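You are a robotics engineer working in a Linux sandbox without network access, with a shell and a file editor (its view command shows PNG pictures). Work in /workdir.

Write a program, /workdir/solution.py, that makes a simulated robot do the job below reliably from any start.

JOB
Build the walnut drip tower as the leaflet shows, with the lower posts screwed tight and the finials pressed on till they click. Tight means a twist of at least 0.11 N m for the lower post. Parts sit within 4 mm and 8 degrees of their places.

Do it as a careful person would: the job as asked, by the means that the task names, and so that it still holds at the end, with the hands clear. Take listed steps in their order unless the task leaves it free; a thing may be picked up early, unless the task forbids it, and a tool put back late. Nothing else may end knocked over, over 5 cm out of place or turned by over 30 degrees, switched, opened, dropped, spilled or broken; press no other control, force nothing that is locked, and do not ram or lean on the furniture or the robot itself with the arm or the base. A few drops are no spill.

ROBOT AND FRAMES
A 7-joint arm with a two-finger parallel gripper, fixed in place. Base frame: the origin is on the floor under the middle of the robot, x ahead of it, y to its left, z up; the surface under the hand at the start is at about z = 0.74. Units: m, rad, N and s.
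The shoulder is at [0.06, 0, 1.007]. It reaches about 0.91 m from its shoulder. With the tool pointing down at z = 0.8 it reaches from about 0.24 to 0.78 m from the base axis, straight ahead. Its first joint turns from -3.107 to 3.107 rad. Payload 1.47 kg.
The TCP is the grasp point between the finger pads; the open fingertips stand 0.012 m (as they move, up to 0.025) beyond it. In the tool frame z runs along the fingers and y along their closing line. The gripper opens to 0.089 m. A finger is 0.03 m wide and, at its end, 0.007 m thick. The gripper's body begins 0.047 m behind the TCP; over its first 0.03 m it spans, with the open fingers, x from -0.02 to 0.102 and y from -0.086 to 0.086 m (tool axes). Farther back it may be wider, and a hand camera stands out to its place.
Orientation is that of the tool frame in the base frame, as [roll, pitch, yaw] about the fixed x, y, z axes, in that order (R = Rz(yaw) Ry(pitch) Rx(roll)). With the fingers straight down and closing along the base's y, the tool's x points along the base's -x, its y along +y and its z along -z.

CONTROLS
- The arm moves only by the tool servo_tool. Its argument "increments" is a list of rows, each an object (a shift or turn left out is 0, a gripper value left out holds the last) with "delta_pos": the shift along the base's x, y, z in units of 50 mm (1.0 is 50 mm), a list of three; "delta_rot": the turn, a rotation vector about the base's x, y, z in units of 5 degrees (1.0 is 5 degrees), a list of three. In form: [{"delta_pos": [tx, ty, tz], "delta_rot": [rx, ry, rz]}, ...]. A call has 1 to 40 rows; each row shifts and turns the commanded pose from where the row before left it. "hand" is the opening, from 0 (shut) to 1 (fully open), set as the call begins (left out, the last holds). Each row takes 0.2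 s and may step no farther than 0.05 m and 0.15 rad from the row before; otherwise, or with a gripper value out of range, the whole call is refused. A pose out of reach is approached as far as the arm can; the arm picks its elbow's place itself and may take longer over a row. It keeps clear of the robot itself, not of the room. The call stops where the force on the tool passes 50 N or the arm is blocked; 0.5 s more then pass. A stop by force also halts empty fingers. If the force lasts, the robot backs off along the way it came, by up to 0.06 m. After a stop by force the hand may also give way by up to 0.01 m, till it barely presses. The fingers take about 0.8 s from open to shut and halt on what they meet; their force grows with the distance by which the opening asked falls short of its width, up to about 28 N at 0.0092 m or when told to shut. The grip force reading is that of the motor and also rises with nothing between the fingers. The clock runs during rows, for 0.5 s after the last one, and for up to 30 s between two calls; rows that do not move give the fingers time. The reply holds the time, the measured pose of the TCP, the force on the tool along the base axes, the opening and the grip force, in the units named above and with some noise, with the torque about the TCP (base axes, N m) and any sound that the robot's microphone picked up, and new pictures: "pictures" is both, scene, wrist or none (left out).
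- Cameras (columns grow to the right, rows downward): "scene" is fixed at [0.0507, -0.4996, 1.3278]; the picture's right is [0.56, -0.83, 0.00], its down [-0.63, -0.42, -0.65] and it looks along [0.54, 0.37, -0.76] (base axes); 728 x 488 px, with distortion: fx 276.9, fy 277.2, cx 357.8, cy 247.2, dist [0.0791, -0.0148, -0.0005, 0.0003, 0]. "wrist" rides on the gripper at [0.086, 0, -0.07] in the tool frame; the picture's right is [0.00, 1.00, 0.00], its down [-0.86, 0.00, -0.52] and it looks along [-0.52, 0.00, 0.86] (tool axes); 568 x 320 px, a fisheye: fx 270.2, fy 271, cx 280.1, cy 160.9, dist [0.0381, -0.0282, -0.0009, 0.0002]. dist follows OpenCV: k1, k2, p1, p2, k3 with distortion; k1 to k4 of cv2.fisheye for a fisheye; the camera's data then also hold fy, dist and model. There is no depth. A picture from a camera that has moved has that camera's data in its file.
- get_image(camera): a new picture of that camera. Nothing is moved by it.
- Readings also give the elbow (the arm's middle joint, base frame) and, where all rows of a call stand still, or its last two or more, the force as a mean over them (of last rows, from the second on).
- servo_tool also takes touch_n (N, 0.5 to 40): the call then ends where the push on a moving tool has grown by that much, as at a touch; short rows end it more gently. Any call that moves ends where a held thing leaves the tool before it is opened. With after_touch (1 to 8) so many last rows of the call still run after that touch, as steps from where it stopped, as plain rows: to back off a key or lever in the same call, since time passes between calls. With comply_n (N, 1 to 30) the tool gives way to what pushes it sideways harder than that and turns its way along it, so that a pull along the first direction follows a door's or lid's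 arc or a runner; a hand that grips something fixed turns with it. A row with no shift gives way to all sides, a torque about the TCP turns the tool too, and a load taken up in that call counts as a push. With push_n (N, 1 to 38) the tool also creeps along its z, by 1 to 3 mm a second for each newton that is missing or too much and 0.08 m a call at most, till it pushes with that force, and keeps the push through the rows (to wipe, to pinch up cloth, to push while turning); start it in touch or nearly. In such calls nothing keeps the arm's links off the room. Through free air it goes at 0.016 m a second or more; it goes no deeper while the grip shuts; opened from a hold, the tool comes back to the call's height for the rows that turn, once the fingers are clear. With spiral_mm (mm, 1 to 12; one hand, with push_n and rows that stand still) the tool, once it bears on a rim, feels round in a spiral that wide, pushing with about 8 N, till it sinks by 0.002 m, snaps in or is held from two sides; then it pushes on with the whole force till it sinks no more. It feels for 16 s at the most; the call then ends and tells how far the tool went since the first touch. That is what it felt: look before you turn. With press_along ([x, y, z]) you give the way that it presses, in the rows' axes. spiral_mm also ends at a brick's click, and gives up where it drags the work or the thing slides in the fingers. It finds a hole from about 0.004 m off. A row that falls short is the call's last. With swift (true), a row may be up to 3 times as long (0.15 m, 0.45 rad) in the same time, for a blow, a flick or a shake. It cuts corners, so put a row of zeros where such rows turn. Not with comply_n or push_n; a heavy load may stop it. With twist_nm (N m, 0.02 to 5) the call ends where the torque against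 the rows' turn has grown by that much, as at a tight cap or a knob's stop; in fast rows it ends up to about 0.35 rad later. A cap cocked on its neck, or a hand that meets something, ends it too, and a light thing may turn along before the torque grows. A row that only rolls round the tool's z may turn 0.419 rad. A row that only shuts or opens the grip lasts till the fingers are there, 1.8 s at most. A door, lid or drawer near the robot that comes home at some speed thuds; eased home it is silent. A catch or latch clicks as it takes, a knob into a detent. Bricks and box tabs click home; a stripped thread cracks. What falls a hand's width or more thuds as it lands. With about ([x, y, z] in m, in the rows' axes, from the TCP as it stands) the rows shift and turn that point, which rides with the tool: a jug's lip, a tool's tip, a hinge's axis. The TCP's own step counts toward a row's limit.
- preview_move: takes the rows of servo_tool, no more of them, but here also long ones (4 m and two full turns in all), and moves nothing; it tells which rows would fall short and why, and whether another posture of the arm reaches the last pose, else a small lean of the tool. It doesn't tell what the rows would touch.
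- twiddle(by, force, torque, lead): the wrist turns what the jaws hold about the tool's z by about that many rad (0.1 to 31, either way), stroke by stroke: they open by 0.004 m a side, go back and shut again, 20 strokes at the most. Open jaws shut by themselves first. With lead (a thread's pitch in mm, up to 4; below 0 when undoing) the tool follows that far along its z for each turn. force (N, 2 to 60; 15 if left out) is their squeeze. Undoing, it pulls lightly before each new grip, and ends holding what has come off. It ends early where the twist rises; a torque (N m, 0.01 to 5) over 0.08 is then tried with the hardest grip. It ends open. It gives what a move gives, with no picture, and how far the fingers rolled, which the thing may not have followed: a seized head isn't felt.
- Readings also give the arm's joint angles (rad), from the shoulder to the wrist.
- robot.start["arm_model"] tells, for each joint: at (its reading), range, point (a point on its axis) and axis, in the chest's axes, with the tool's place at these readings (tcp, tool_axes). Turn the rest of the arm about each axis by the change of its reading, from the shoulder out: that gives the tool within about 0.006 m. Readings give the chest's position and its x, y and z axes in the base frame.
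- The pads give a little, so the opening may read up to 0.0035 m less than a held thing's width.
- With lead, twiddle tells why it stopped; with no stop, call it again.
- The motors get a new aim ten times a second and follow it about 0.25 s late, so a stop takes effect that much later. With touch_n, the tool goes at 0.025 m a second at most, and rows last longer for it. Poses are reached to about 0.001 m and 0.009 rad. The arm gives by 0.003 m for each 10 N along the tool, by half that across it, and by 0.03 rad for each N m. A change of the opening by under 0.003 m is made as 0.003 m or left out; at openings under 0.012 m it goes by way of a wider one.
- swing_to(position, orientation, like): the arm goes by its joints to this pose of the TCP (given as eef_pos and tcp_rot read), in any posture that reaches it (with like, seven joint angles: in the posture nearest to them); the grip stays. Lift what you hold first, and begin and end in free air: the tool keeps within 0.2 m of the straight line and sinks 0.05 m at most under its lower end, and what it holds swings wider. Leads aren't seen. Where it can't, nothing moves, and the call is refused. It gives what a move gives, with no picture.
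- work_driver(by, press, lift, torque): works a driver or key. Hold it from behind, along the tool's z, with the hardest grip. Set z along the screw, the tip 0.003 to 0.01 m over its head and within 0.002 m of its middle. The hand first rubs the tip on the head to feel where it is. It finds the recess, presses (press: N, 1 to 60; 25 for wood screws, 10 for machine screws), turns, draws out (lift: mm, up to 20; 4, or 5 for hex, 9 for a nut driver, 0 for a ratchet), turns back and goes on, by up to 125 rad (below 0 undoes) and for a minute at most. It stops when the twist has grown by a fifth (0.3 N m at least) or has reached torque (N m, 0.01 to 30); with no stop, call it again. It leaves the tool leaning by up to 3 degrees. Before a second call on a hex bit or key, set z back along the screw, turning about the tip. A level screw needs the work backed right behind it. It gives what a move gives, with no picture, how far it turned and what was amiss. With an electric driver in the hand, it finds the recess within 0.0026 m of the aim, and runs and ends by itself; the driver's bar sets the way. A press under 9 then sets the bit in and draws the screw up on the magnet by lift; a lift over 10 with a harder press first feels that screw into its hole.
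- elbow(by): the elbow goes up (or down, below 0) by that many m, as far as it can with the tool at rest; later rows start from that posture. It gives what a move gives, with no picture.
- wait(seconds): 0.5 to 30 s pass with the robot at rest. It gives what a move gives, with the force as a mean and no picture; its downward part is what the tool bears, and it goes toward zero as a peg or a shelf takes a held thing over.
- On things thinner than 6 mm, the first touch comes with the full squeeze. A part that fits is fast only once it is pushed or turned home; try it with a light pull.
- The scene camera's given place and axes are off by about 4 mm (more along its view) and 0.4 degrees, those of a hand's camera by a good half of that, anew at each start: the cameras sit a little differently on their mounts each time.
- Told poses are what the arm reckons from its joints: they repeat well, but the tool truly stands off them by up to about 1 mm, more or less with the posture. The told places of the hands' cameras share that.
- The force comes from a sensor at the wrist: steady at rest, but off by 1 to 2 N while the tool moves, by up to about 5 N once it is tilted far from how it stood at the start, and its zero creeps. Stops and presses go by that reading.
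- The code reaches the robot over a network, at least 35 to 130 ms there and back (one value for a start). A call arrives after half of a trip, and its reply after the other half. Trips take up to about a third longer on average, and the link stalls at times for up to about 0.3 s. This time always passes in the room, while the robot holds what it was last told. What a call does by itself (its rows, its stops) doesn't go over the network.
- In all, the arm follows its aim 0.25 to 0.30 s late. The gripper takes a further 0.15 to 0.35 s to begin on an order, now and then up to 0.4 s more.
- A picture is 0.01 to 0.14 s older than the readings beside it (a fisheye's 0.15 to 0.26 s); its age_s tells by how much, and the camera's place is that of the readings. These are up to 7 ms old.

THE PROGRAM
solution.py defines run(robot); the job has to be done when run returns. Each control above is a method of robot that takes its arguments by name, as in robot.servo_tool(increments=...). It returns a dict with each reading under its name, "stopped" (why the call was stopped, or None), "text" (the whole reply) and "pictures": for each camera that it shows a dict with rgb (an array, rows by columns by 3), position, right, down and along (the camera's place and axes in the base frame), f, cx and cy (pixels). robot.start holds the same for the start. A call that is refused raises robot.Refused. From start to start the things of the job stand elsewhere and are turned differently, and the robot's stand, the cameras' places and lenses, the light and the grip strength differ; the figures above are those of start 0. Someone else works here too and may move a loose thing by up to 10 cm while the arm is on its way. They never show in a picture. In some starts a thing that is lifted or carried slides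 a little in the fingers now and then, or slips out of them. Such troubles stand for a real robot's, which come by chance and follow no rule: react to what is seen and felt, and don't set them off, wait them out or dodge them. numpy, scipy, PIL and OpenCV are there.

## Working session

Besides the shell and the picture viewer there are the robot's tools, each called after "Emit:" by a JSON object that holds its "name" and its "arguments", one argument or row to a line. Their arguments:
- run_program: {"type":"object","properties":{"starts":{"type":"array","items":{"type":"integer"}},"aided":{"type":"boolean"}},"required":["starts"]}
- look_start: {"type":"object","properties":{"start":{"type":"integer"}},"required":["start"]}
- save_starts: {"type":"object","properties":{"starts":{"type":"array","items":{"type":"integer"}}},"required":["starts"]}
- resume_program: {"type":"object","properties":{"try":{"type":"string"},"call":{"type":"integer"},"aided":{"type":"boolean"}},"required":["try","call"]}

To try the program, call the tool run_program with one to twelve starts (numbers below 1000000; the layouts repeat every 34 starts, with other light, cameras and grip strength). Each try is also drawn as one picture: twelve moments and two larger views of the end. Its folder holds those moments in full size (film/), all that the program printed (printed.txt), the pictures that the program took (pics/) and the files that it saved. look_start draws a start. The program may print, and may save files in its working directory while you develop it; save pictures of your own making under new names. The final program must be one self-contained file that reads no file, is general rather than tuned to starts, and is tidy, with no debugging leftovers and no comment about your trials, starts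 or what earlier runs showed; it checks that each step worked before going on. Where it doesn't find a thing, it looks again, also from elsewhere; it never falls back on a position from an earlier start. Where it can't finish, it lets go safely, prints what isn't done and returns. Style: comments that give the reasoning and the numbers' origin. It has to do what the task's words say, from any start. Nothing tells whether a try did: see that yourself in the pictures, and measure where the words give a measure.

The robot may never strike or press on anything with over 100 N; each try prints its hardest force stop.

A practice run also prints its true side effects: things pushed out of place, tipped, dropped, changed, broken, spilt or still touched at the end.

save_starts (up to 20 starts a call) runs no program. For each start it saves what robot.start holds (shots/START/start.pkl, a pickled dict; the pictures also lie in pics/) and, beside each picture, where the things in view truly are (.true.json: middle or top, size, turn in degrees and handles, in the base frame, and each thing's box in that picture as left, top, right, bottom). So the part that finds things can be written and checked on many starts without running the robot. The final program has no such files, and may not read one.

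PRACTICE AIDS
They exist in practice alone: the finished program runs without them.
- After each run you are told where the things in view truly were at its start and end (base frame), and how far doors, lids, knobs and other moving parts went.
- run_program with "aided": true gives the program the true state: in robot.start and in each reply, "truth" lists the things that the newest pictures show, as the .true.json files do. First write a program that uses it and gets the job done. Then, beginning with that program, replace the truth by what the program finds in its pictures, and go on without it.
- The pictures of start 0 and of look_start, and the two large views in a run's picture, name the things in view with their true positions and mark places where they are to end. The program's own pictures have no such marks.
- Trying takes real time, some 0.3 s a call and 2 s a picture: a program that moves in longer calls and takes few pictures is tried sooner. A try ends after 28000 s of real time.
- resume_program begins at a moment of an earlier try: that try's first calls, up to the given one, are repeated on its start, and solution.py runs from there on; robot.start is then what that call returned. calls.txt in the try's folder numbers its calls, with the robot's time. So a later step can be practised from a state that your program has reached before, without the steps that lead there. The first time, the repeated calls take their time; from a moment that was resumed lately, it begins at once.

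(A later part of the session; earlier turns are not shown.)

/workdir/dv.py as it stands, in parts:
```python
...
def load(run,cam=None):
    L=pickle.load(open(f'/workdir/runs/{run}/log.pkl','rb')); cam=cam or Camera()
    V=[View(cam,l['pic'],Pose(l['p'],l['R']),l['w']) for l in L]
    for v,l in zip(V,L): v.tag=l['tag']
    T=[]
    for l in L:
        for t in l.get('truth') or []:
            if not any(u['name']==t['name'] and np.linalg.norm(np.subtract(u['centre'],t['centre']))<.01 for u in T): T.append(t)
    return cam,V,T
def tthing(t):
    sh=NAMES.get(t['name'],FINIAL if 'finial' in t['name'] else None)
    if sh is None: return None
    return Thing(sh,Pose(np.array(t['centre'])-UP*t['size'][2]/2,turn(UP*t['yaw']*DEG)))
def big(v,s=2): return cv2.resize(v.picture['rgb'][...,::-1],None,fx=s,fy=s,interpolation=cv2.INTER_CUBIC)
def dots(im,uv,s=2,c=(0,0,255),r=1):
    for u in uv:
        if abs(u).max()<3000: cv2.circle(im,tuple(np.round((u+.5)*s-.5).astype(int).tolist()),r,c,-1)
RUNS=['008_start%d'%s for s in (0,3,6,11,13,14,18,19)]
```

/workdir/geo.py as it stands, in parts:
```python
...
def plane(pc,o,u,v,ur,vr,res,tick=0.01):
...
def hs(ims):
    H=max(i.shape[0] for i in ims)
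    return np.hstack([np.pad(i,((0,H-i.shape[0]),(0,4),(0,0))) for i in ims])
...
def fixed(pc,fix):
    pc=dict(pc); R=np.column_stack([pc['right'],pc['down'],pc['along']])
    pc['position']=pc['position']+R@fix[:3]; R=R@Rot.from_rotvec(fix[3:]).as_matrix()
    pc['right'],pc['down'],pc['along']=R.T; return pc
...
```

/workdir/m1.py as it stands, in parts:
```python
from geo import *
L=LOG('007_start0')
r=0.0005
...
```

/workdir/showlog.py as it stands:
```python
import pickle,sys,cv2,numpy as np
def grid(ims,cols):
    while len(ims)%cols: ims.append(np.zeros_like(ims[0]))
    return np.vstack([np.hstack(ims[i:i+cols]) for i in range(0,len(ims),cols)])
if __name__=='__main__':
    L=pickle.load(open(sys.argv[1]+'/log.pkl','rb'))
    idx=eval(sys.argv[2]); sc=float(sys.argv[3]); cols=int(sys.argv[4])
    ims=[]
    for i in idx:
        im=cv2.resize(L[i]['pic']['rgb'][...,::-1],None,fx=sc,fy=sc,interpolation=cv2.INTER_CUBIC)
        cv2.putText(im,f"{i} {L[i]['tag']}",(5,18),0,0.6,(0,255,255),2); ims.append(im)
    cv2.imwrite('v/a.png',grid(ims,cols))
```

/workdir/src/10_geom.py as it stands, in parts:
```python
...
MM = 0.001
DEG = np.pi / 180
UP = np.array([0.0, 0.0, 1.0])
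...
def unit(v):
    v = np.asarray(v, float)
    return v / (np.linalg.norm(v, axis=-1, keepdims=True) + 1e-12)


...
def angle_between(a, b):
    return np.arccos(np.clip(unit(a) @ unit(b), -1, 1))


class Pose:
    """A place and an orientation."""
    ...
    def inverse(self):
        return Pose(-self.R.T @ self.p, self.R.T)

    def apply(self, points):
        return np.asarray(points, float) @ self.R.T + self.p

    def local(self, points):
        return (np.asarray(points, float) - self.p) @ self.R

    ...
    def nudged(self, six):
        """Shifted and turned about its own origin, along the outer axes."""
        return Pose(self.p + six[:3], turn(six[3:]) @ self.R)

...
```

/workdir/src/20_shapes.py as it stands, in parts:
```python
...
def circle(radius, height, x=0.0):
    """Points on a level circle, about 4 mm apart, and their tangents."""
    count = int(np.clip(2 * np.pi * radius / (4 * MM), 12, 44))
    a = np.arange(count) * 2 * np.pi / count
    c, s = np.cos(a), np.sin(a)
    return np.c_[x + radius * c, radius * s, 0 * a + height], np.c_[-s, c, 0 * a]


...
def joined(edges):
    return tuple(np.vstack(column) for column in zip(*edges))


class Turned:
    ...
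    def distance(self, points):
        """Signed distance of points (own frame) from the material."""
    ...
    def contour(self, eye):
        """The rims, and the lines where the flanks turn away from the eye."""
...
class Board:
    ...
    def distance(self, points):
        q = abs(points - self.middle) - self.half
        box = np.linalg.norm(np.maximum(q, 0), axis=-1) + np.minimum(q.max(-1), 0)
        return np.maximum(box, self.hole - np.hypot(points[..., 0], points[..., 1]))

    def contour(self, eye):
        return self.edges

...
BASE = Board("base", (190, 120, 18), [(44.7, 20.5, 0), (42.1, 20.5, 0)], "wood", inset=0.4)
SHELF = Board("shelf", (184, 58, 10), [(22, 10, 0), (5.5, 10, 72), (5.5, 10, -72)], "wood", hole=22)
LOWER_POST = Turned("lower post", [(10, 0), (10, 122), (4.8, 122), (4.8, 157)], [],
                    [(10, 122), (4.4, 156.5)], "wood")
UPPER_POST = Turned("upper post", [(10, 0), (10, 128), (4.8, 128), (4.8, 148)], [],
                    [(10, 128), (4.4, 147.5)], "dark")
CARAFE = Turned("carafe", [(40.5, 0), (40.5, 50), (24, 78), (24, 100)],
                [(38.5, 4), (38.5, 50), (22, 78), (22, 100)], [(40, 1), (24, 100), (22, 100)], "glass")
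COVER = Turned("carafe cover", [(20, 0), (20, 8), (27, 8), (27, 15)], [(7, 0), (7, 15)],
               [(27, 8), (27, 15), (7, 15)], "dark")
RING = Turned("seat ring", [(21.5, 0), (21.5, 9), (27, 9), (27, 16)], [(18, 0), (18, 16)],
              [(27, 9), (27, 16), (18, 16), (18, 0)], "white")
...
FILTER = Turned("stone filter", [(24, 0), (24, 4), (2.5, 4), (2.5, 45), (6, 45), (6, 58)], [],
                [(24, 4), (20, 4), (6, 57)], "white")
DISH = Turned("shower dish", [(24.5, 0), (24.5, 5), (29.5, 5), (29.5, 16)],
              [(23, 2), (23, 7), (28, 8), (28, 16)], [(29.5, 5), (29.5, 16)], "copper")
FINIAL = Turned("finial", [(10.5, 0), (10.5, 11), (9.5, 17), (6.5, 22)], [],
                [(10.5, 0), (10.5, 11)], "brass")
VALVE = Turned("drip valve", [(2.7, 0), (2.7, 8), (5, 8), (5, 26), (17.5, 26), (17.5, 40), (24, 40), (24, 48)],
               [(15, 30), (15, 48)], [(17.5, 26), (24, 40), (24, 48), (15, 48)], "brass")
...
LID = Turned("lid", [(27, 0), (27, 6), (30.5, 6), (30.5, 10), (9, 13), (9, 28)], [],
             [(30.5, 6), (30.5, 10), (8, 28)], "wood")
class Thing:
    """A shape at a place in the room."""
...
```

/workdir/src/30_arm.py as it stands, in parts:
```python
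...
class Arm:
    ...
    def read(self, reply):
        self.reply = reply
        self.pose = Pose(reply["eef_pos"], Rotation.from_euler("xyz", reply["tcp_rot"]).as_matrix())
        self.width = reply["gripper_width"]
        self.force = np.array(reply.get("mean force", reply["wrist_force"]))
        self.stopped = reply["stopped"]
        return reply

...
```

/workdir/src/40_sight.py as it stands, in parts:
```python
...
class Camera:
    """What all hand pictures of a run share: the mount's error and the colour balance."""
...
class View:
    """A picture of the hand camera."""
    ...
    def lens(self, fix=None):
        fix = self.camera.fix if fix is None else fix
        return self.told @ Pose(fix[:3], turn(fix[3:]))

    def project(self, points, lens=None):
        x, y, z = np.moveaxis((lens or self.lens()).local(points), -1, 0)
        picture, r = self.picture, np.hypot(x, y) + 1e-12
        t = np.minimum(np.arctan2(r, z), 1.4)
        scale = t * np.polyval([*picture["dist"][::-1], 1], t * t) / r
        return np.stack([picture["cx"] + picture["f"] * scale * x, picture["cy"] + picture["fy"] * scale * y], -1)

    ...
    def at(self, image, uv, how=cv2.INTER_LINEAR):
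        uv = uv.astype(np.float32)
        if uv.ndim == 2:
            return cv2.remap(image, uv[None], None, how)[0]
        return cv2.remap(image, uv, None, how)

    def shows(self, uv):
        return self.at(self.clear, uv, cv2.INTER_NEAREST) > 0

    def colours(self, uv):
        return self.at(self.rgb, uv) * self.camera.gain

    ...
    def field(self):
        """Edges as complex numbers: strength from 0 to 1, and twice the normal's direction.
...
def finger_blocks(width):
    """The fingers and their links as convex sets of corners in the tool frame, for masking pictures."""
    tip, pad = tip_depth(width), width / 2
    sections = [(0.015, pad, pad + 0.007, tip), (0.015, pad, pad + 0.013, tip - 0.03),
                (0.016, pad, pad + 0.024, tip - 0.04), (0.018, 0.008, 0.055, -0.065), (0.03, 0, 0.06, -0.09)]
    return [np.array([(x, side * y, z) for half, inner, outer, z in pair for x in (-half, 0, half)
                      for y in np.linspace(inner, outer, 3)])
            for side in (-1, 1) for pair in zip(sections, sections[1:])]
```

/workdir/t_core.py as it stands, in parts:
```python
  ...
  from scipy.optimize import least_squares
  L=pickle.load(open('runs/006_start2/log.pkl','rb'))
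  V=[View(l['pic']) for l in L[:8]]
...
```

View /workdir/v/a.png

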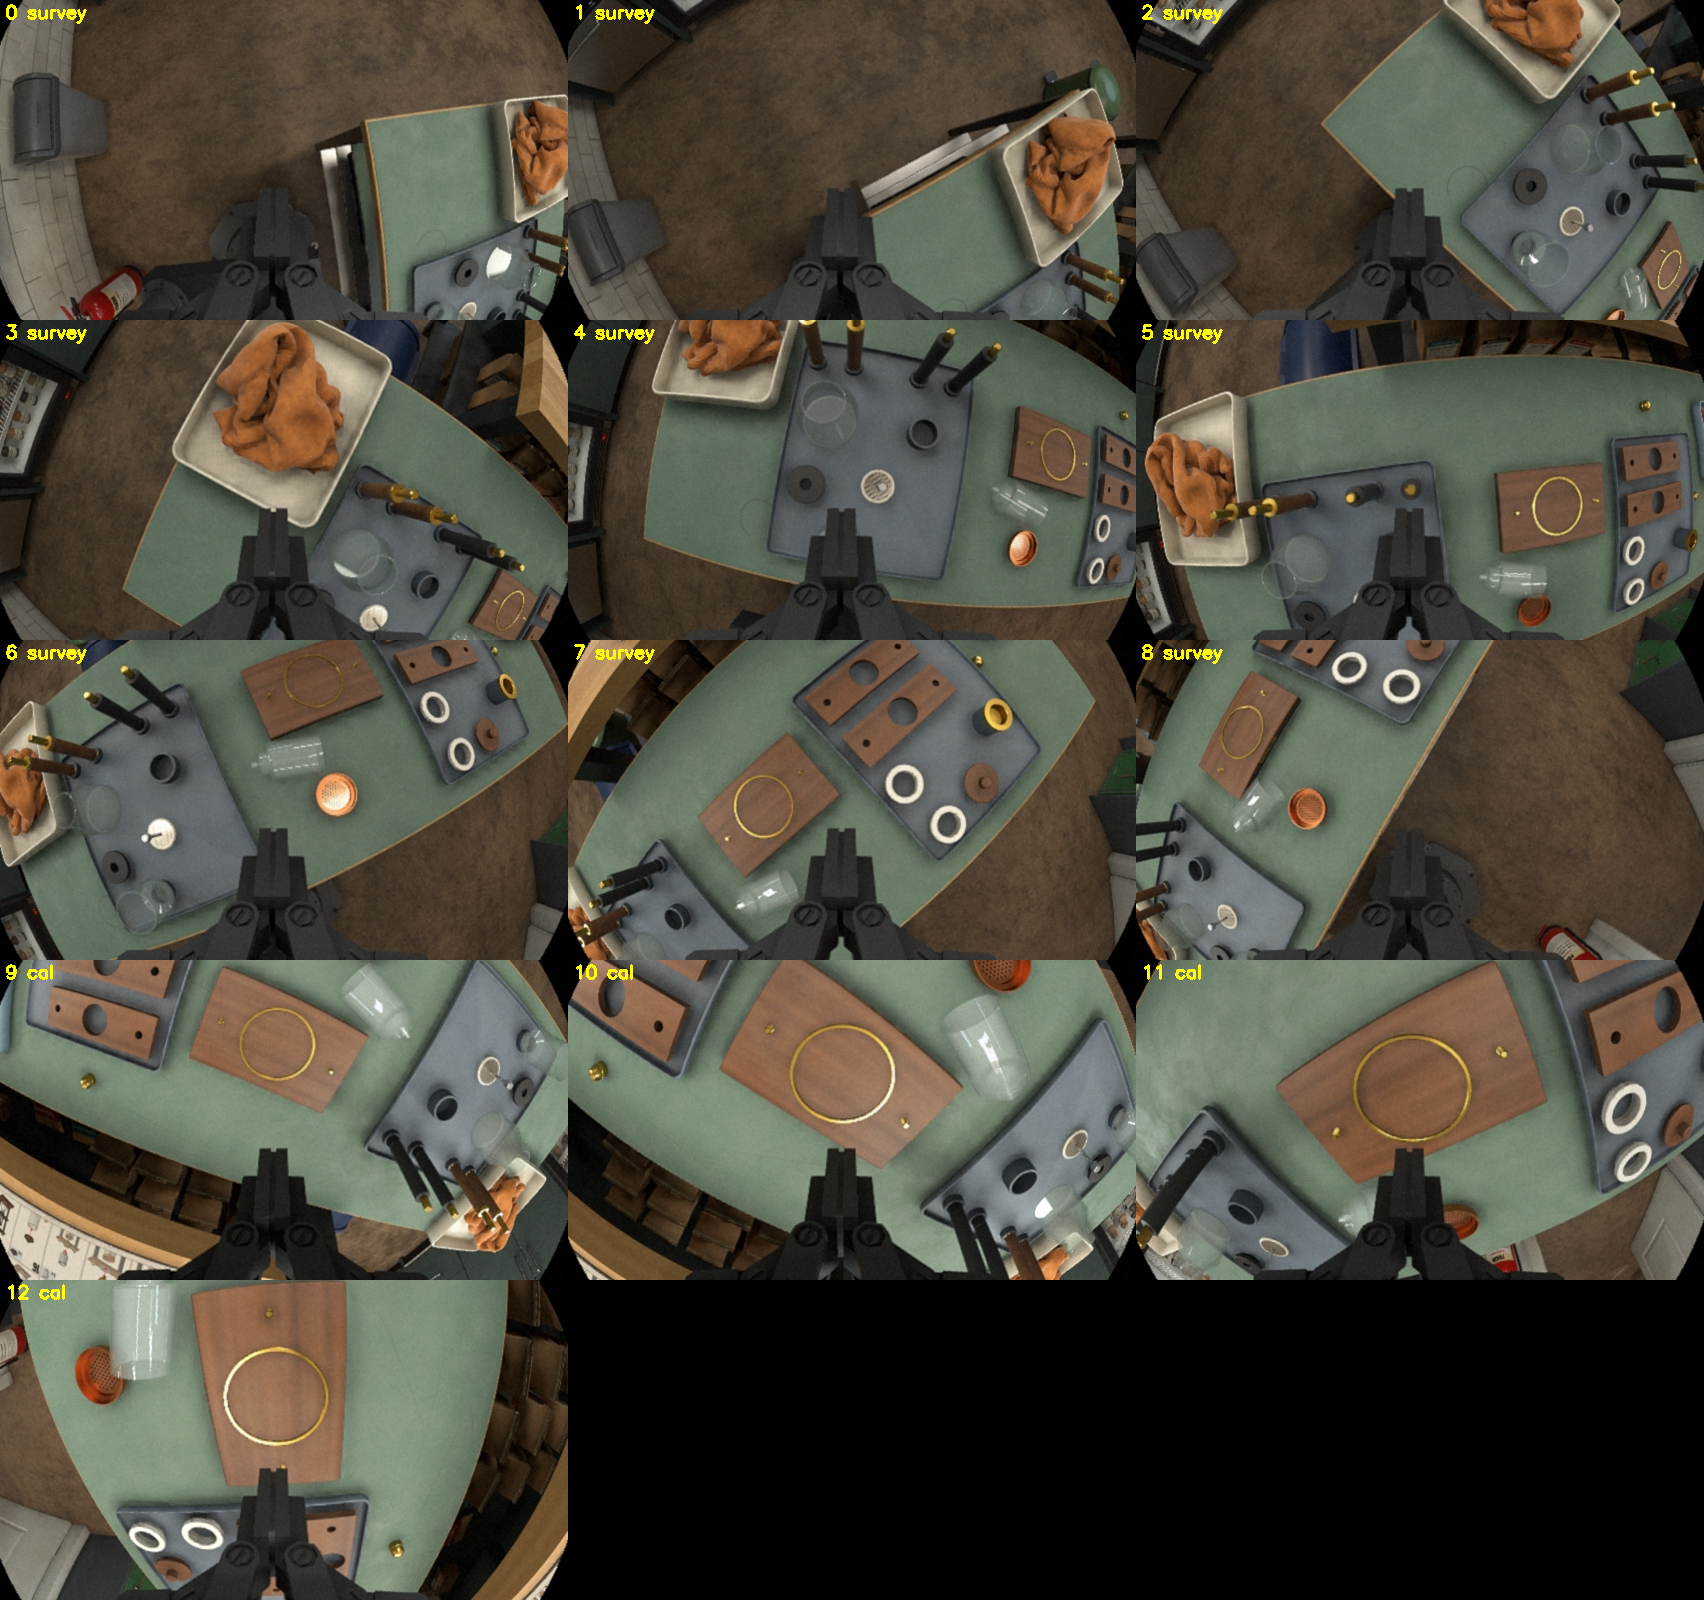

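```bash
cd /workdir && rm v/a.png; python3 - <<'E'
exec(open('dv.py').read())
ims=[];ws=set()
for run in ['008_start19','005_start0','006_start2','007_start0']:
    L=pickle.load(open(f'runs/{run}/log.pkl','rb'))
    print(run,L[0].keys(),sorted(set(round(l.get('w',-1),3) for l in L)))
    for l in L:
        if 'w' not in l: continue
        w=round(l['w'],2)
        if w in ws or l['pic']['model']!='fisheye': continue
        ws.add(w)
        v=View(Camera(),l['pic'],Pose(l['p'],l['R']),l['w'])
        im=big(v,1.2); im=(255*(im/255.)**.6).astype(np.uint8)
        c,_=cv2.findContours(v.clear,cv2.RETR_LIST,cv2.CHAIN_APPROX_NONE)
        for k in c: dots(im,k[::3,0].astype(float),1.2)
        cv2.putText(im,str(w),(5,20),0,.7,(0,255,255),2); ims.append(im)
cv2.imwrite('v/a.png',grid(ims,2))
E
```

```text
008_start19 dict_keys(['tag', 'pic', 'p', 'R', 'w', 'truth']) [0.0]
005_start0 dict_keys(['tag', 'pic', 'p', 'R', 'truth', 'text', 'q']) [-1]
006_start2 dict_keys(['tag', 'pic', 'p', 'R', 'truth', 'text', 'q']) [-1]
007_start0 dict_keys(['tag', 'pic', 'p', 'R', 'truth', 'text', 'q']) [-1]
```

View /workdir/v/a.png

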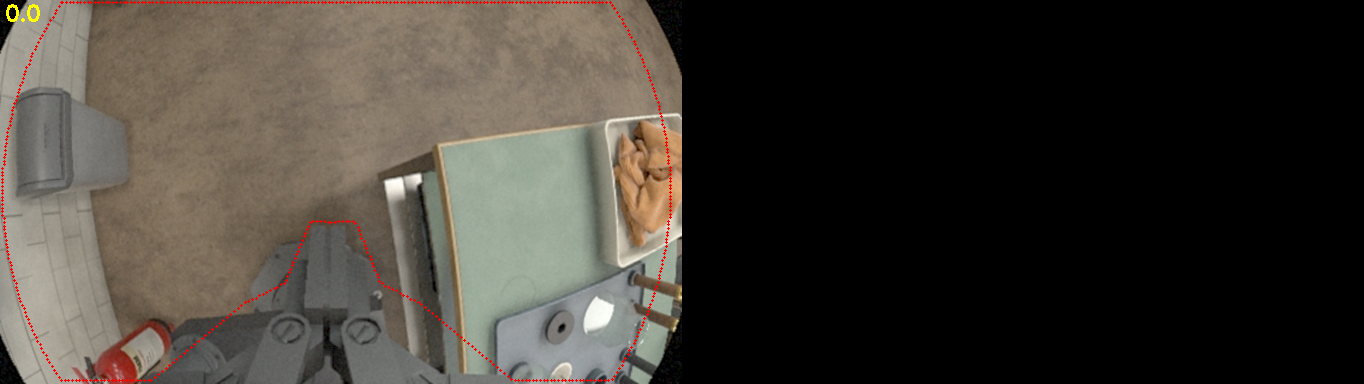

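```bash
cd /workdir && python3 - <<'E'
exec(open('dv.py').read())
import collections
st=collections.defaultdict(list)
patch={BASE:[(.03,.018)],SHELF:[(.026,.010)],RING:[(.0225,.016)],COVER:[(.016,.015)],DISH:[(.02,.004)],LID:[(.02,.012)],FILTER:[(.022,.004)],VALVE:[(.02,.048)],LOWER_POST:[(.001,.06)],UPPER_POST:[(.001,.06)],CARAFE:[(.03,.004)],FINIAL:[(.004,.011)]}
for run in RUNS:
    cam,V,T=load(run); V=[v for v in V if v.tag=='survey']
    px=np.vstack([v.rgb[v.clear>0][::20] for v in V])
    g=px[(px[:,1]>1.08*px[:,0])&(px[:,1]>1.05*px[:,2])&(px[:,1]>60)]
    tab=np.median(g,0); print(run,tab,np.percentile(g[:,1],[5,95]),[round(float(np.median(v.rgb[(v.rgb[...,1]>1.08*v.rgb[...,0])&(v.rgb[...,1]>1.05*v.rgb[...,2])&(v.rgb[...,1]>60)][:,1]))) for v in V])
    cam.gain=np.float32([100,125,100])/tab
    st['table'].append(g[::50]*cam.gain)
    for t in T:
        th=tthing(t)
        if th is None or t['tilt'] or th.shape not in patch: continue
        P=th.pose.apply(circle(*patch[th.shape][0])[0])
        for v in V:
            u=v.project(P); ok=v.shows(u)
            if ok.all() and angle_between(v.told.p-th.middle,UP)<.8: st[th.shape.name].append(np.median(v.colours(u),0)[None])
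        if th.shape is FILTER:
            P=th.pose.apply(circle(.034,0)[0])
            for v in V:
                u=v.project(P)
                if v.shows(u).all(): st['tray'].append(np.median(v.colours(u),0)[None])
for k,c in st.items():
    c=np.vstack(c)+1; l=np.log(c)
    f=np.c_[c.mean(1),l[:,0]-l[:,1],l[:,1]-l[:,2]]
    print(f'{k:14s}',len(c),*[np.round(np.percentile(f[:,i],[2,10,50,90,98]),2) for i in range(3)])
ims=[]
for run in ['008_start0','008_start13']:
    cam,V,T=load(run); V=[v for v in V if v.tag=='survey']
    X,Y=np.meshgrid(np.arange(.95,-.05,-.002),np.arange(.85,-.85,-.002),indexing='ij'); P=np.stack([X,Y,0*X+.746],-1)
    best=np.zeros(X.shape); im=np.zeros(X.shape+(3,),np.uint8)
    for v in V:
        u=v.project(P); w=v.shows(u)*unit(v.told.p-P)[...,2]; m=w>best; best[m]=w[m]; im[m]=v.at(v.picture['rgb'],u)[m]
    ims.append(im[...,::-1])
cv2.imwrite('v/a.png',np.hstack(ims))
E
```

```text
008_start0 [114. 133. 115.] [ 92. 154.] [146, 131, 138, 123, 130, 128, 138, 135, 149]
008_start3 [105. 118. 100.] [ 81. 141.] [119, 121, 112, 121, 121, 101, 117, 142, 161]
008_start6 [ 97. 114. 102.] [ 82. 141.] [118, 112, 109, 115, 112, 112, 126, 139, 173]
008_start11 [ 89. 103.  87.] [ 73. 147.] [102, 104, 99, 85, 111, 118, 144, 139, 153]
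008_start13 [ 94. 106.  90.] [ 76. 145.] [110, 102, 107, 97, 109, 112, 141, 146, 128]
008_start14 [ 98. 118. 105.] [ 83. 145.] [118, 110, 134, 116, 115, 118, 135, 135, 169]
008_start18 [ 91. 103.  86.] [ 76. 134.] [99, 98, 103, 105, 91, 106, 123, 133, 131]
008_start19 [ 96. 110.  93.] [ 79. 130.] [131, 116, 114, 108, 104, 106, 110, 116, 123]
table          2789 [ 69.08  87.29 109.35 127.82 154.23] [-0.26 -0.24 -0.22 -0.2  -0.18] [0.17 0.2  0.22 0.24 0.26]
base           33 [ 76.19  85.29  94.67 108.29 117.31] [0.17 0.19 0.23 0.25 0.26] [0.26 0.27 0.32 0.35 0.35]
upper post     44 [15.78 19.23 25.49 35.88 73.64] [-0.17 -0.14 -0.1  -0.04  0.1 ] [0.04 0.06 0.08 0.18 0.73]
shelf          34 [ 74.27  82.82  95.68 105.12 110.21] [0.17 0.19 0.22 0.24 0.27] [0.24 0.25 0.32 0.35 0.36]
seat ring      62 [ 95.14 162.98 228.27 257.7  274.65] [-0.11 -0.09 -0.05 -0.04 -0.03] [0.04 0.08 0.14 0.15 0.15]
carafe         25 [102.45 104.46 108.38 114.93 123.45] [-0.16 -0.16 -0.15 -0.13 -0.12] [0.09 0.1  0.1  0.12 0.12]
carafe cover   26 [53.06 55.7  71.92 83.42 87.07] [-0.07 -0.06 -0.05 -0.04 -0.03] [0.09 0.1  0.11 0.12 0.12]
stone filter   26 [106.8  121.04 161.67 210.12 220.1 ] [-0.06 -0.06 -0.04 -0.02 -0.01] [0.1  0.12 0.16 0.19 0.2 ]
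tray           29 [ 89.9   99.18 111.99 125.68 139.43] [-0.16 -0.15 -0.14 -0.12 -0.12] [0.02 0.02 0.03 0.05 0.07]
lid            33 [ 74.96  79.93  92.89 109.83 120.25] [0.19 0.21 0.23 0.25 0.26] [0.28 0.29 0.31 0.34 0.37]
lower post     13 [33.06 34.09 41.89 49.58 75.5 ] [0.05 0.19 0.3  0.32 0.33] [0.31 0.36 0.47 0.84 0.96]
shower dish    23 [ 70.18  77.9  133.1  202.73 228.5 ] [0.11 0.22 0.41 0.48 0.54] [0.3  0.33 0.54 0.59 0.63]
drip valve     6 [112.73 120.78 159.21 222.71 224.11] [-0.02  0.01  0.08  0.13  0.15] [0.51 0.57 0.69 0.81 0.84]
```

View /workdir/v/a.png

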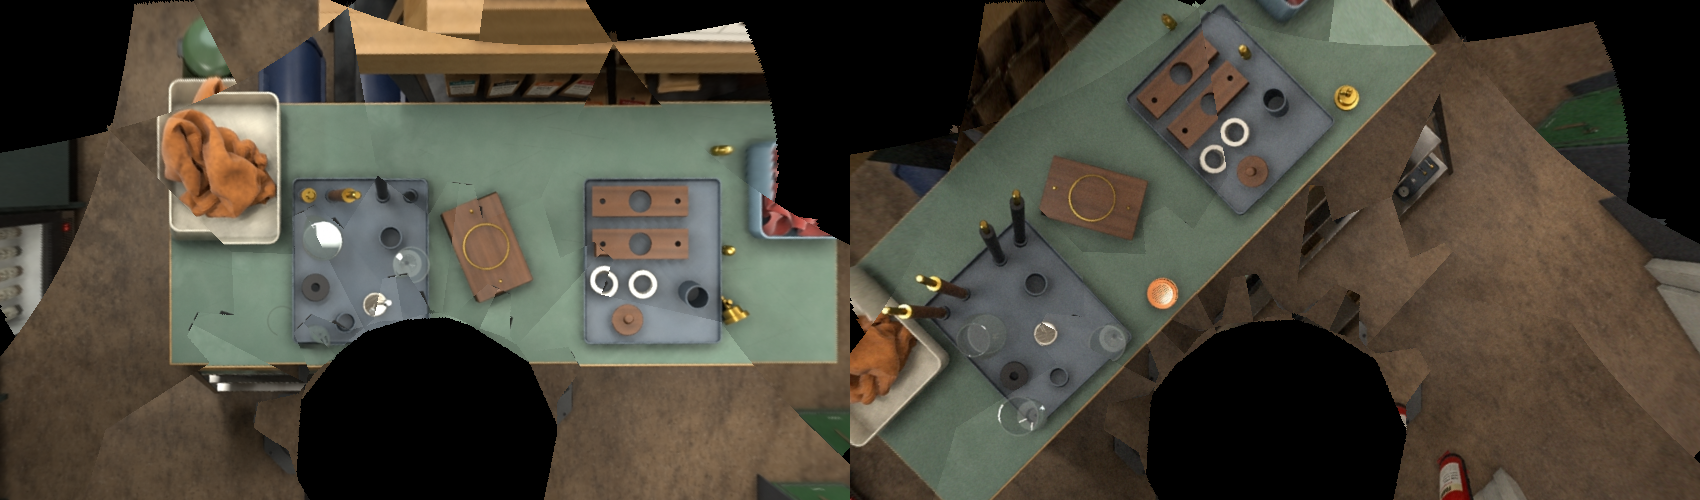

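```bash
cd /workdir && python3 - <<'E'
s=open('src/40_sight.py').read()
s=s.replace("(0.018, 0.008, 0.055, -0.065), (0.03, 0, 0.06, -0.09)]","(0.018, 0, 0.055, -0.065), (0.03, 0, 0.06, -0.09)]")
s+='''

# Colours, with the table balanced to TABLE_GREEN, as bounds on
# brightness, log(red / green) and log(green / blue).
TABLE_GREEN = np.float32([100, 125, 100])
TINTS = {"table": [(45, -0.32, 0.14), (200, -0.16, 0.32)],
         "tray": [(30, -0.26, -0.12), (190, -0.08, 0.09)],
         "wood": [(20, 0.10, 0.18), (170, 0.40, 0.60)],
         "white": [(125, -0.14, 0.0), (500, 0.06, 0.28)],
         "dark": [(0, -0.30, -0.10), (92, 0.08, 0.30)],
         "copper": [(30, 0.08, 0.22), (500, 1.20, 1.20)],
         "brass": [(25, -0.10, 0.42), (500, 0.30, 3.00)]}


def tinted(colours, tint):
    logs = np.log(colours + 1)
    marks = np.stack([colours.mean(-1), logs[..., 0] - logs[..., 1], logs[..., 1] - logs[..., 2]], -1)
    low, high = TINTS[tint]
    return ((marks >= low) & (marks <= high)).all(-1)


def hidden(points, eye, blockers):
    """Which points lie behind one of the opaque blockers, seen from the eye."""
    rays, behind = unit(eye - points), np.zeros(len(points), bool)
    for thing in blockers:
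        if thing.shape.colour == "glass":
            continue
        bound, offset = thing.shape.bound, thing.middle - points
        along = (offset * rays).sum(1)
        near = np.flatnonzero((along > -bound) & ((offset ** 2).sum(1) - along ** 2 < bound ** 2) & ~behind)
        if len(near):
            steps = np.maximum(along[near] - bound, 1.5 * MM)[:, None] + np.arange(0, 2 * bound, 2.5 * MM)
            inside = thing.distance(points[near, None] + steps[..., None] * rays[near, None])
            behind[near] = inside.min(1) < -0.6 * MM
    return behind


def outline(things, view, others=()):
    """The points of the things' edges that a picture should show, and their tangents."""
    eye, edges = view.lens().p, []
    for thing in things:
        points, tangents = thing.shape.contour(thing.pose.local(eye))
        edges.append((thing.pose.apply(points), tangents @ thing.pose.R.T))
    points, tangents = joined(edges)
    keep = view.shows(view.project(points))
    keep[keep] = ~hidden(points[keep], eye, [*things, *others])
    return points[keep], tangents[keep]


def find_edges(view, points, tangents, reach):
    """The picture's edges within reach (pixels) across an outline: places, normals, weights, offsets."""
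    uv = view.project(points)
    along = unit(view.project(points + 1e-4 * tangents) - uv)
    normal = along[:, ::-1] * [1, -1]
    steps = np.arange(-reach - 2, reach + 2.01, 0.25)
    across = uv[:, None] + steps[:, None] * normal[:, None]
    strips = [view.at(view.tone, across + side * along[:, None], cv2.INTER_CUBIC) for side in (-1, 0, 1)]
    slope = np.linalg.norm(ndimage.gaussian_filter1d(sum(strips) / 3, 2.2, axis=1, order=1), axis=2) * 4
    askew = np.linalg.norm(ndimage.gaussian_filter1d(strips[2] - strips[0], 2.2, axis=1), axis=2) / 2
    peak = (slope >= np.roll(slope, 1, 1)) & (slope > np.roll(slope, -1, 1)) & (abs(steps) <= reach)
    strength = peak * view.shows(across) * slope ** 2 / (slope ** 2 + 4 * askew ** 2 + 20)
    best = np.clip((strength * np.exp(-(steps / reach) ** 2)).argmax(1), 1, len(steps) - 2)
    rows = np.arange(len(uv))
    a, b, c = (slope[rows, best + k] for k in (-1, 0, 1))
    offset = steps[best] + 0.25 * np.clip(0.5 * (a - c) / np.minimum(a - 2 * b + c, -1e-6), -1, 1)
    return uv + offset[:, None] * normal, normal, strength[rows, best], offset


def fit(things, views, spread, others=(), reaches=(4, 3, 2, 1.5, 1.2), mount=None):
    """Move the things as one so that their outlines meet the pictures' edges.

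    spread holds how far they may be off: three shifts and three turns about the
    first one's middle, along the base's axes. With mount, a like spread for the
    camera, its error is found as well. Returns the moved things, and the share
    of their outlines that then lies on edges.
    """
    camera, pivot = views[0].camera, Pose(things[0].middle)
    sigma = np.r_[spread, np.zeros(6) if mount is None else mount]
    free, x, told = np.flatnonzero(sigma), np.zeros(12), camera.fix

    def motion(x):
        return pivot.nudged(x[:6]) @ pivot.inverse()

    def sightings(reach):
        moved = [Thing(thing.shape, motion(x) @ thing.pose) for thing in things]
        seen = []
        for view in views:
            points, tangents = outline(moved, view, others)
            if len(points):
                seen.append((view, motion(x).local(points), *find_edges(view, points, tangents, reach)))
        return moved, seen

    def misses(x):
        move = motion(x)
        return np.concatenate([((view.project(move.apply(points), view.lens(told + x[6:])) - uv) * normal).sum(1)
                               for view, points, uv, normal, _, _ in seen])

    for reach in reaches:
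        _, seen = sightings(reach)
        if not seen:
            return things, 0.0
        strength = np.concatenate([s[4] for s in seen])
        miss = misses(x)
        slopes = np.column_stack([(misses(x + np.eye(12)[k] * sigma[k] * 0.01) - miss) / 0.01 for k in free])
        step = np.zeros(len(free))
        for _ in range(4):
            # Neighbouring points err alike, so each counts as if it were a whole pixel unsure.
            weight = strength / (1 + ((miss + slopes @ step) / (0.35 * reach)) ** 2)
            step = -np.linalg.solve(slopes.T @ (weight[:, None] * slopes) + np.eye(len(free)),
                                    slopes.T @ (weight * miss) + x[free] / sigma[free])
        x[free] += step * sigma[free]
        camera.fix = told + x[6:]
    moved, seen = sightings(1.2)
    hits = [strength * np.exp(-offset ** 2) for *_, strength, offset in seen]
    return moved, sum(h.sum() for h in hits) / (sum(map(len, hits)) + 10)


def best_views(views, point, count):
    """The pictures that show a point largest and most squarely."""
    def merit(view):
        around = point + 0.025 * np.array([(0, 0, 0), (1, 0, 0), (-1, 0, 0), (0, 1, 0), (0, -1, 0)])
        line_of_sight = view.told.p - point
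        return view.shows(view.project(around)).mean() * line_of_sight[2] / (line_of_sight @ line_of_sight)
    merits = np.array([merit(view) for view in views])
    return [views[k] for k in np.argsort(-merits)[:count] if merits[k] > max(0.3 * merits.max(), 0)]


def match(thing, views, offsets):
    """How well the thing's outline lies on edges when it is moved by each of some small level offsets."""
    total, count = np.zeros(len(offsets)), 10
    for view in views:
        points, tangents = outline([thing], view)
        if not len(points):
            continue
        uv, ahead, by_x, by_y = view.project(points + 1e-3 * np.array(
            [0 * tangents, tangents, 0 * tangents + [1, 0, 0], 0 * tangents + [0, 1, 0]]))
        facing = -(unit(ahead - uv) @ [1, -1j]) ** 2
        moved = uv + np.tensordot(offsets[:, :2], np.array([by_x - uv, by_y - uv]) / 1e-3, 1)
        cells = ((moved + 0.5) * view.ZOOM).astype(np.int32)
        values = view.field.take(cells[..., 1] * view.field.shape[1] + cells[..., 0], mode="clip")
        total += (values @ facing.astype(np.complex64)).real
        count += len(points)
    return total / count
'''
open('src/40_sight.py','w').write(s)
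E
python3 - <<'E'
exec(open('/workdir/dv.py').read())
import os; os.chdir('/workdir')
FIX={}
for run in RUNS:
    cam,V,T=load(run); t0=time.time()
    b=[tthing(t) for t in T if 'base' in t['name']][0]
    (b1,),s1=fit([b],V,[.005,.005,.003,0,0,.05],reaches=(6,4,3,2))
    (b2,),s2=fit([b1],V,[.005,.005,.003,0,0,.05],reaches=(8,6,4,3,2,1.5,1.2,1.2),mount=[.003]*3+[.005]*3)
    print(run,np.round([s1,s2],2),(b2.pose.p-b.pose.p)*1000,round((b2.pose.yaw-b.pose.yaw)/DEG,1),cam.fix*1000,round(time.time()-t0,1))
    FIX[run]=cam.fix
    out=[]
    for t in T:
        th=tthing(t)
        if th is None or t['tilt'] or th.shape is BASE: continue
        vs=best_views(V[:9],th.middle,4)
        (f,),s=fit([th],vs,[.005,.005,.003,0,0,0 if th.shape.round else .05])
        out.append(f"{th.shape.name[:7]} {s:.2f} {np.round((f.pose.p-th.pose.p)*1000,1)}")
    if run in RUNS[:3]: print('   ',' | '.join(out))
pickle.dump(FIX,open('fix008.pkl','wb'))
E
```

```text
008_start0 [0.51 0.73] [ 0.1853 -0.1147  0.6857] 0.4 [-1.2984  2.6095 -2.2421 -0.5733 -0.0569  3.4846] 0.7Traceback (most recent call last):
  File "<stdin>", line 16, in <module>
  File "/workdir/src/40_sight.py", line 159, in fit
    camera, pivot = views[0].camera, Pose(things[0].middle)
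                    ~~~~~^^^
IndexError: list index out of range
```

```bash
cd /workdir && python3 - <<'E'
exec(open('/workdir/dv.py').read())
FIX={}
import collections; S=collections.defaultdict(list)
for run in RUNS:
    cam,V,T=load(run); t0=time.time()
    b=[tthing(t) for t in T if 'base' in t['name']][0]
    (b1,),s1=fit([b],V,[.005,.005,.003,0,0,.05],reaches=(6,4,3,2))
    (b2,),s2=fit([b1],V,[.005,.005,.003,0,0,.05],reaches=(8,6,4,3,2,1.5,1.2,1.2),mount=[.003]*3+[.005]*3)
    print(run,np.round([s1,s2],2),np.round((b2.pose.p-b.pose.p)*1000,1),round((b2.pose.yaw-b.pose.yaw)/DEG,1),np.round(cam.fix*1000,1),round(time.time()-t0,1))
    FIX[run]=cam.fix
    for t in T:
        th=tthing(t)
        if th is None or t['tilt'] or th.shape is BASE: continue
        vs=best_views(V[:9],th.middle,4)
        if not vs: continue
        (f,),s=fit([th],vs,[.005,.005,.003,0,0,0 if th.shape.round else .05])
        S[th.shape.name].append([s,*(f.pose.p-th.pose.p)*1000])
for k,a in S.items():
    a=np.array(a); print(f'{k:14s}',len(a),'support',np.round([a[:,0].min(),a[:,0].mean(),a[:,0].max()],2),'mean',np.round(a[:,1:].mean(0),1),'max',np.round(abs(a[:,1:]).max(0),1))
pickle.dump(FIX,open('fix008.pkl','wb'))
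E
```

```text
008_start0 [0.51 0.73] [ 0.2 -0.1  0.7] 0.4 [-1.3  2.6 -2.2 -0.6 -0.1  3.5] 0.5
008_start3 [0.56 0.72] [0.7 0.6 2.2] -0.0 [-2.   1.5 -1.1  1.9 -0.9 -0.5] 0.6
008_start6 [0.61 0.77] [-0.1  1.3  0.6] -0.2 [ 1.9  2.5 -8.1  0.9  0.1  3.8] 0.6
008_start11 [0.62 0.77] [ 0.6 -0.6  0.7] -0.2 [ 1.3  3.1 -2.2  2.7 -1.4 -4.5] 0.6
008_start13 [0.62 0.75] [-0.1  0.3  1.4] -0.5 [0.3 1.8 0.7 0.1 1.4 1.7] 0.6
008_start14 [0.51 0.63] [-1.2  0.   0.3] 0.4 [ 0.7 -0.2 -1.1 -1.5  1.8 -3.3] 0.7
008_start18 [0.5  0.67] [-1.1  0.1  1.6] -0.0 [ 0.2  0.4 -1.9  3.3  3.5 -1.4] 0.6
008_start19 [0.46 0.72] [ 0.7 -0.6  0.4] -0.0 [ 2.5  0.2 -3.3 -2.3  4.8  1.7] 0.5
upper post     16 support [0.42 0.57 0.66] mean [-0.2  0.   0.9] max [2.5 1.2 2.7]
shelf          16 support [0.6  0.77 0.82] mean [-0.1  0.6  1.3] max [1.6 1.7 2.9]
seat ring      15 support [0.67 0.74 0.77] mean [-0.2  0.5  1.5] max [1.9 1.2 3.1]
carafe         8 support [0.34 0.4  0.45] mean [-0.9  0.   1.9] max [2.  1.7 3.3]
carafe cover   8 support [0.62 0.69 0.75] mean [0.  0.  1.6] max [1.1 0.9 2.4]
brew glass     6 support [0.3  0.44 0.51] mean [-0.2  0.1  0.5] max [0.9 0.8 2. ]
stone filter   8 support [0.55 0.63 0.67] mean [0.1 0.2 1.7] max [1.2 1.2 2.3]
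water glass    8 support [0.28 0.41 0.49] mean [-0.3 -0.   0.9] max [2.  1.3 2. ]
lid            8 support [0.47 0.57 0.6 ] mean [0.1 0.7 2.4] max [1.3 1.8 3.5]
lower post     8 support [0.44 0.51 0.59] mean [-0.3  0.6  0.4] max [1.9 1.6 2.1]
shower dish    7 support [0.53 0.63 0.68] mean [-0.2  0.2  0.4] max [1.  0.8 1.6]
drip valve     4 support [0.55 0.62 0.69] mean [-0.1  0.7  1.7] max [1.  1.  3.2]
```

```bash
cd /workdir && python3 - <<'E'
exec(open('/workdir/dv.py').read())
from geo import plane,hs,vs,fixed
FIX=pickle.load(open('fix008.pkl','rb'))
for run in RUNS:
    cam,V,T=load(run); cam.fix=FIX[run]
    px=np.vstack([v.rgb[v.clear>0][::20] for v in V])
    cam.gain=TABLE_GREEN/np.median(px[(px[:,1]>1.08*px[:,0])&(px[:,1]>1.05*px[:,2])&(px[:,1]>60)],0)
    c=.003
    X,Y=np.meshgrid(np.arange(-.2,1,c),np.arange(-.9,.9,c),indexing='ij'); P=np.stack([X,Y,0*X+.748],-1)
    n=0;tr=0
    for v in V:
        u=v.project(P); sh=v.shows(u); n=n+sh; tr=tr+sh*tinted(v.colours(u),'tray')
    m=cv2.morphologyEx((tr>.4*n).astype(np.uint8),cv2.MORPH_OPEN,np.ones((3,3)))
    for k in cv2.findContours(m,cv2.RETR_EXTERNAL,cv2.CHAIN_APPROX_NONE)[0]:
        if cv2.contourArea(cv2.convexHull(k))*c*c>.03:
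            (y,x),(a,b),ang=cv2.minAreaRect(k); print(run,round(x*c-.2,3),round(y*c-.9,3),round(a*c,3),round(b*c,3),round(ang,1))
cam,V,T=load('008_start19'); cam.fix=FIX['008_start19']
ims=[plane(fixed(V[i].picture,cam.fix),[.47,y,.752],[0,-1,0],[1,0,0],(-.16,.16),(-.19,.19),.0005,.02) for i,y in((4,.05),(7,-.52))]
cv2.imwrite('v/a.png',hs(ims))
E
```

```text
008_start0 0.426 0.135 0.333 0.276 90.0
008_start0 0.425 -0.453 0.279 0.338 0.6
008_start3 0.733 0.018 0.339 0.28 45.0
008_start3 0.312 0.433 0.34 0.276 57.1
008_start6 0.693 0.055 0.335 0.278 45.0
008_start6 0.276 0.466 0.337 0.279 43.9
008_start11 0.661 0.077 0.335 0.279 53.0
008_start11 0.24 0.502 0.335 0.282 45.0
008_start13 0.731 0.088 0.337 0.28 45.0
008_start13 0.301 0.494 0.341 0.279 47.0
008_start14 0.693 0.054 0.333 0.278 45.0
008_start14 0.275 0.467 0.335 0.278 45.0
008_start18 0.728 0.017 0.335 0.278 45.0
008_start18 0.31 0.432 0.339 0.28 45.0
008_start19 0.476 0.034 0.333 0.279 90.0
008_start19 0.475 -0.555 0.282 0.336 -0.0
```

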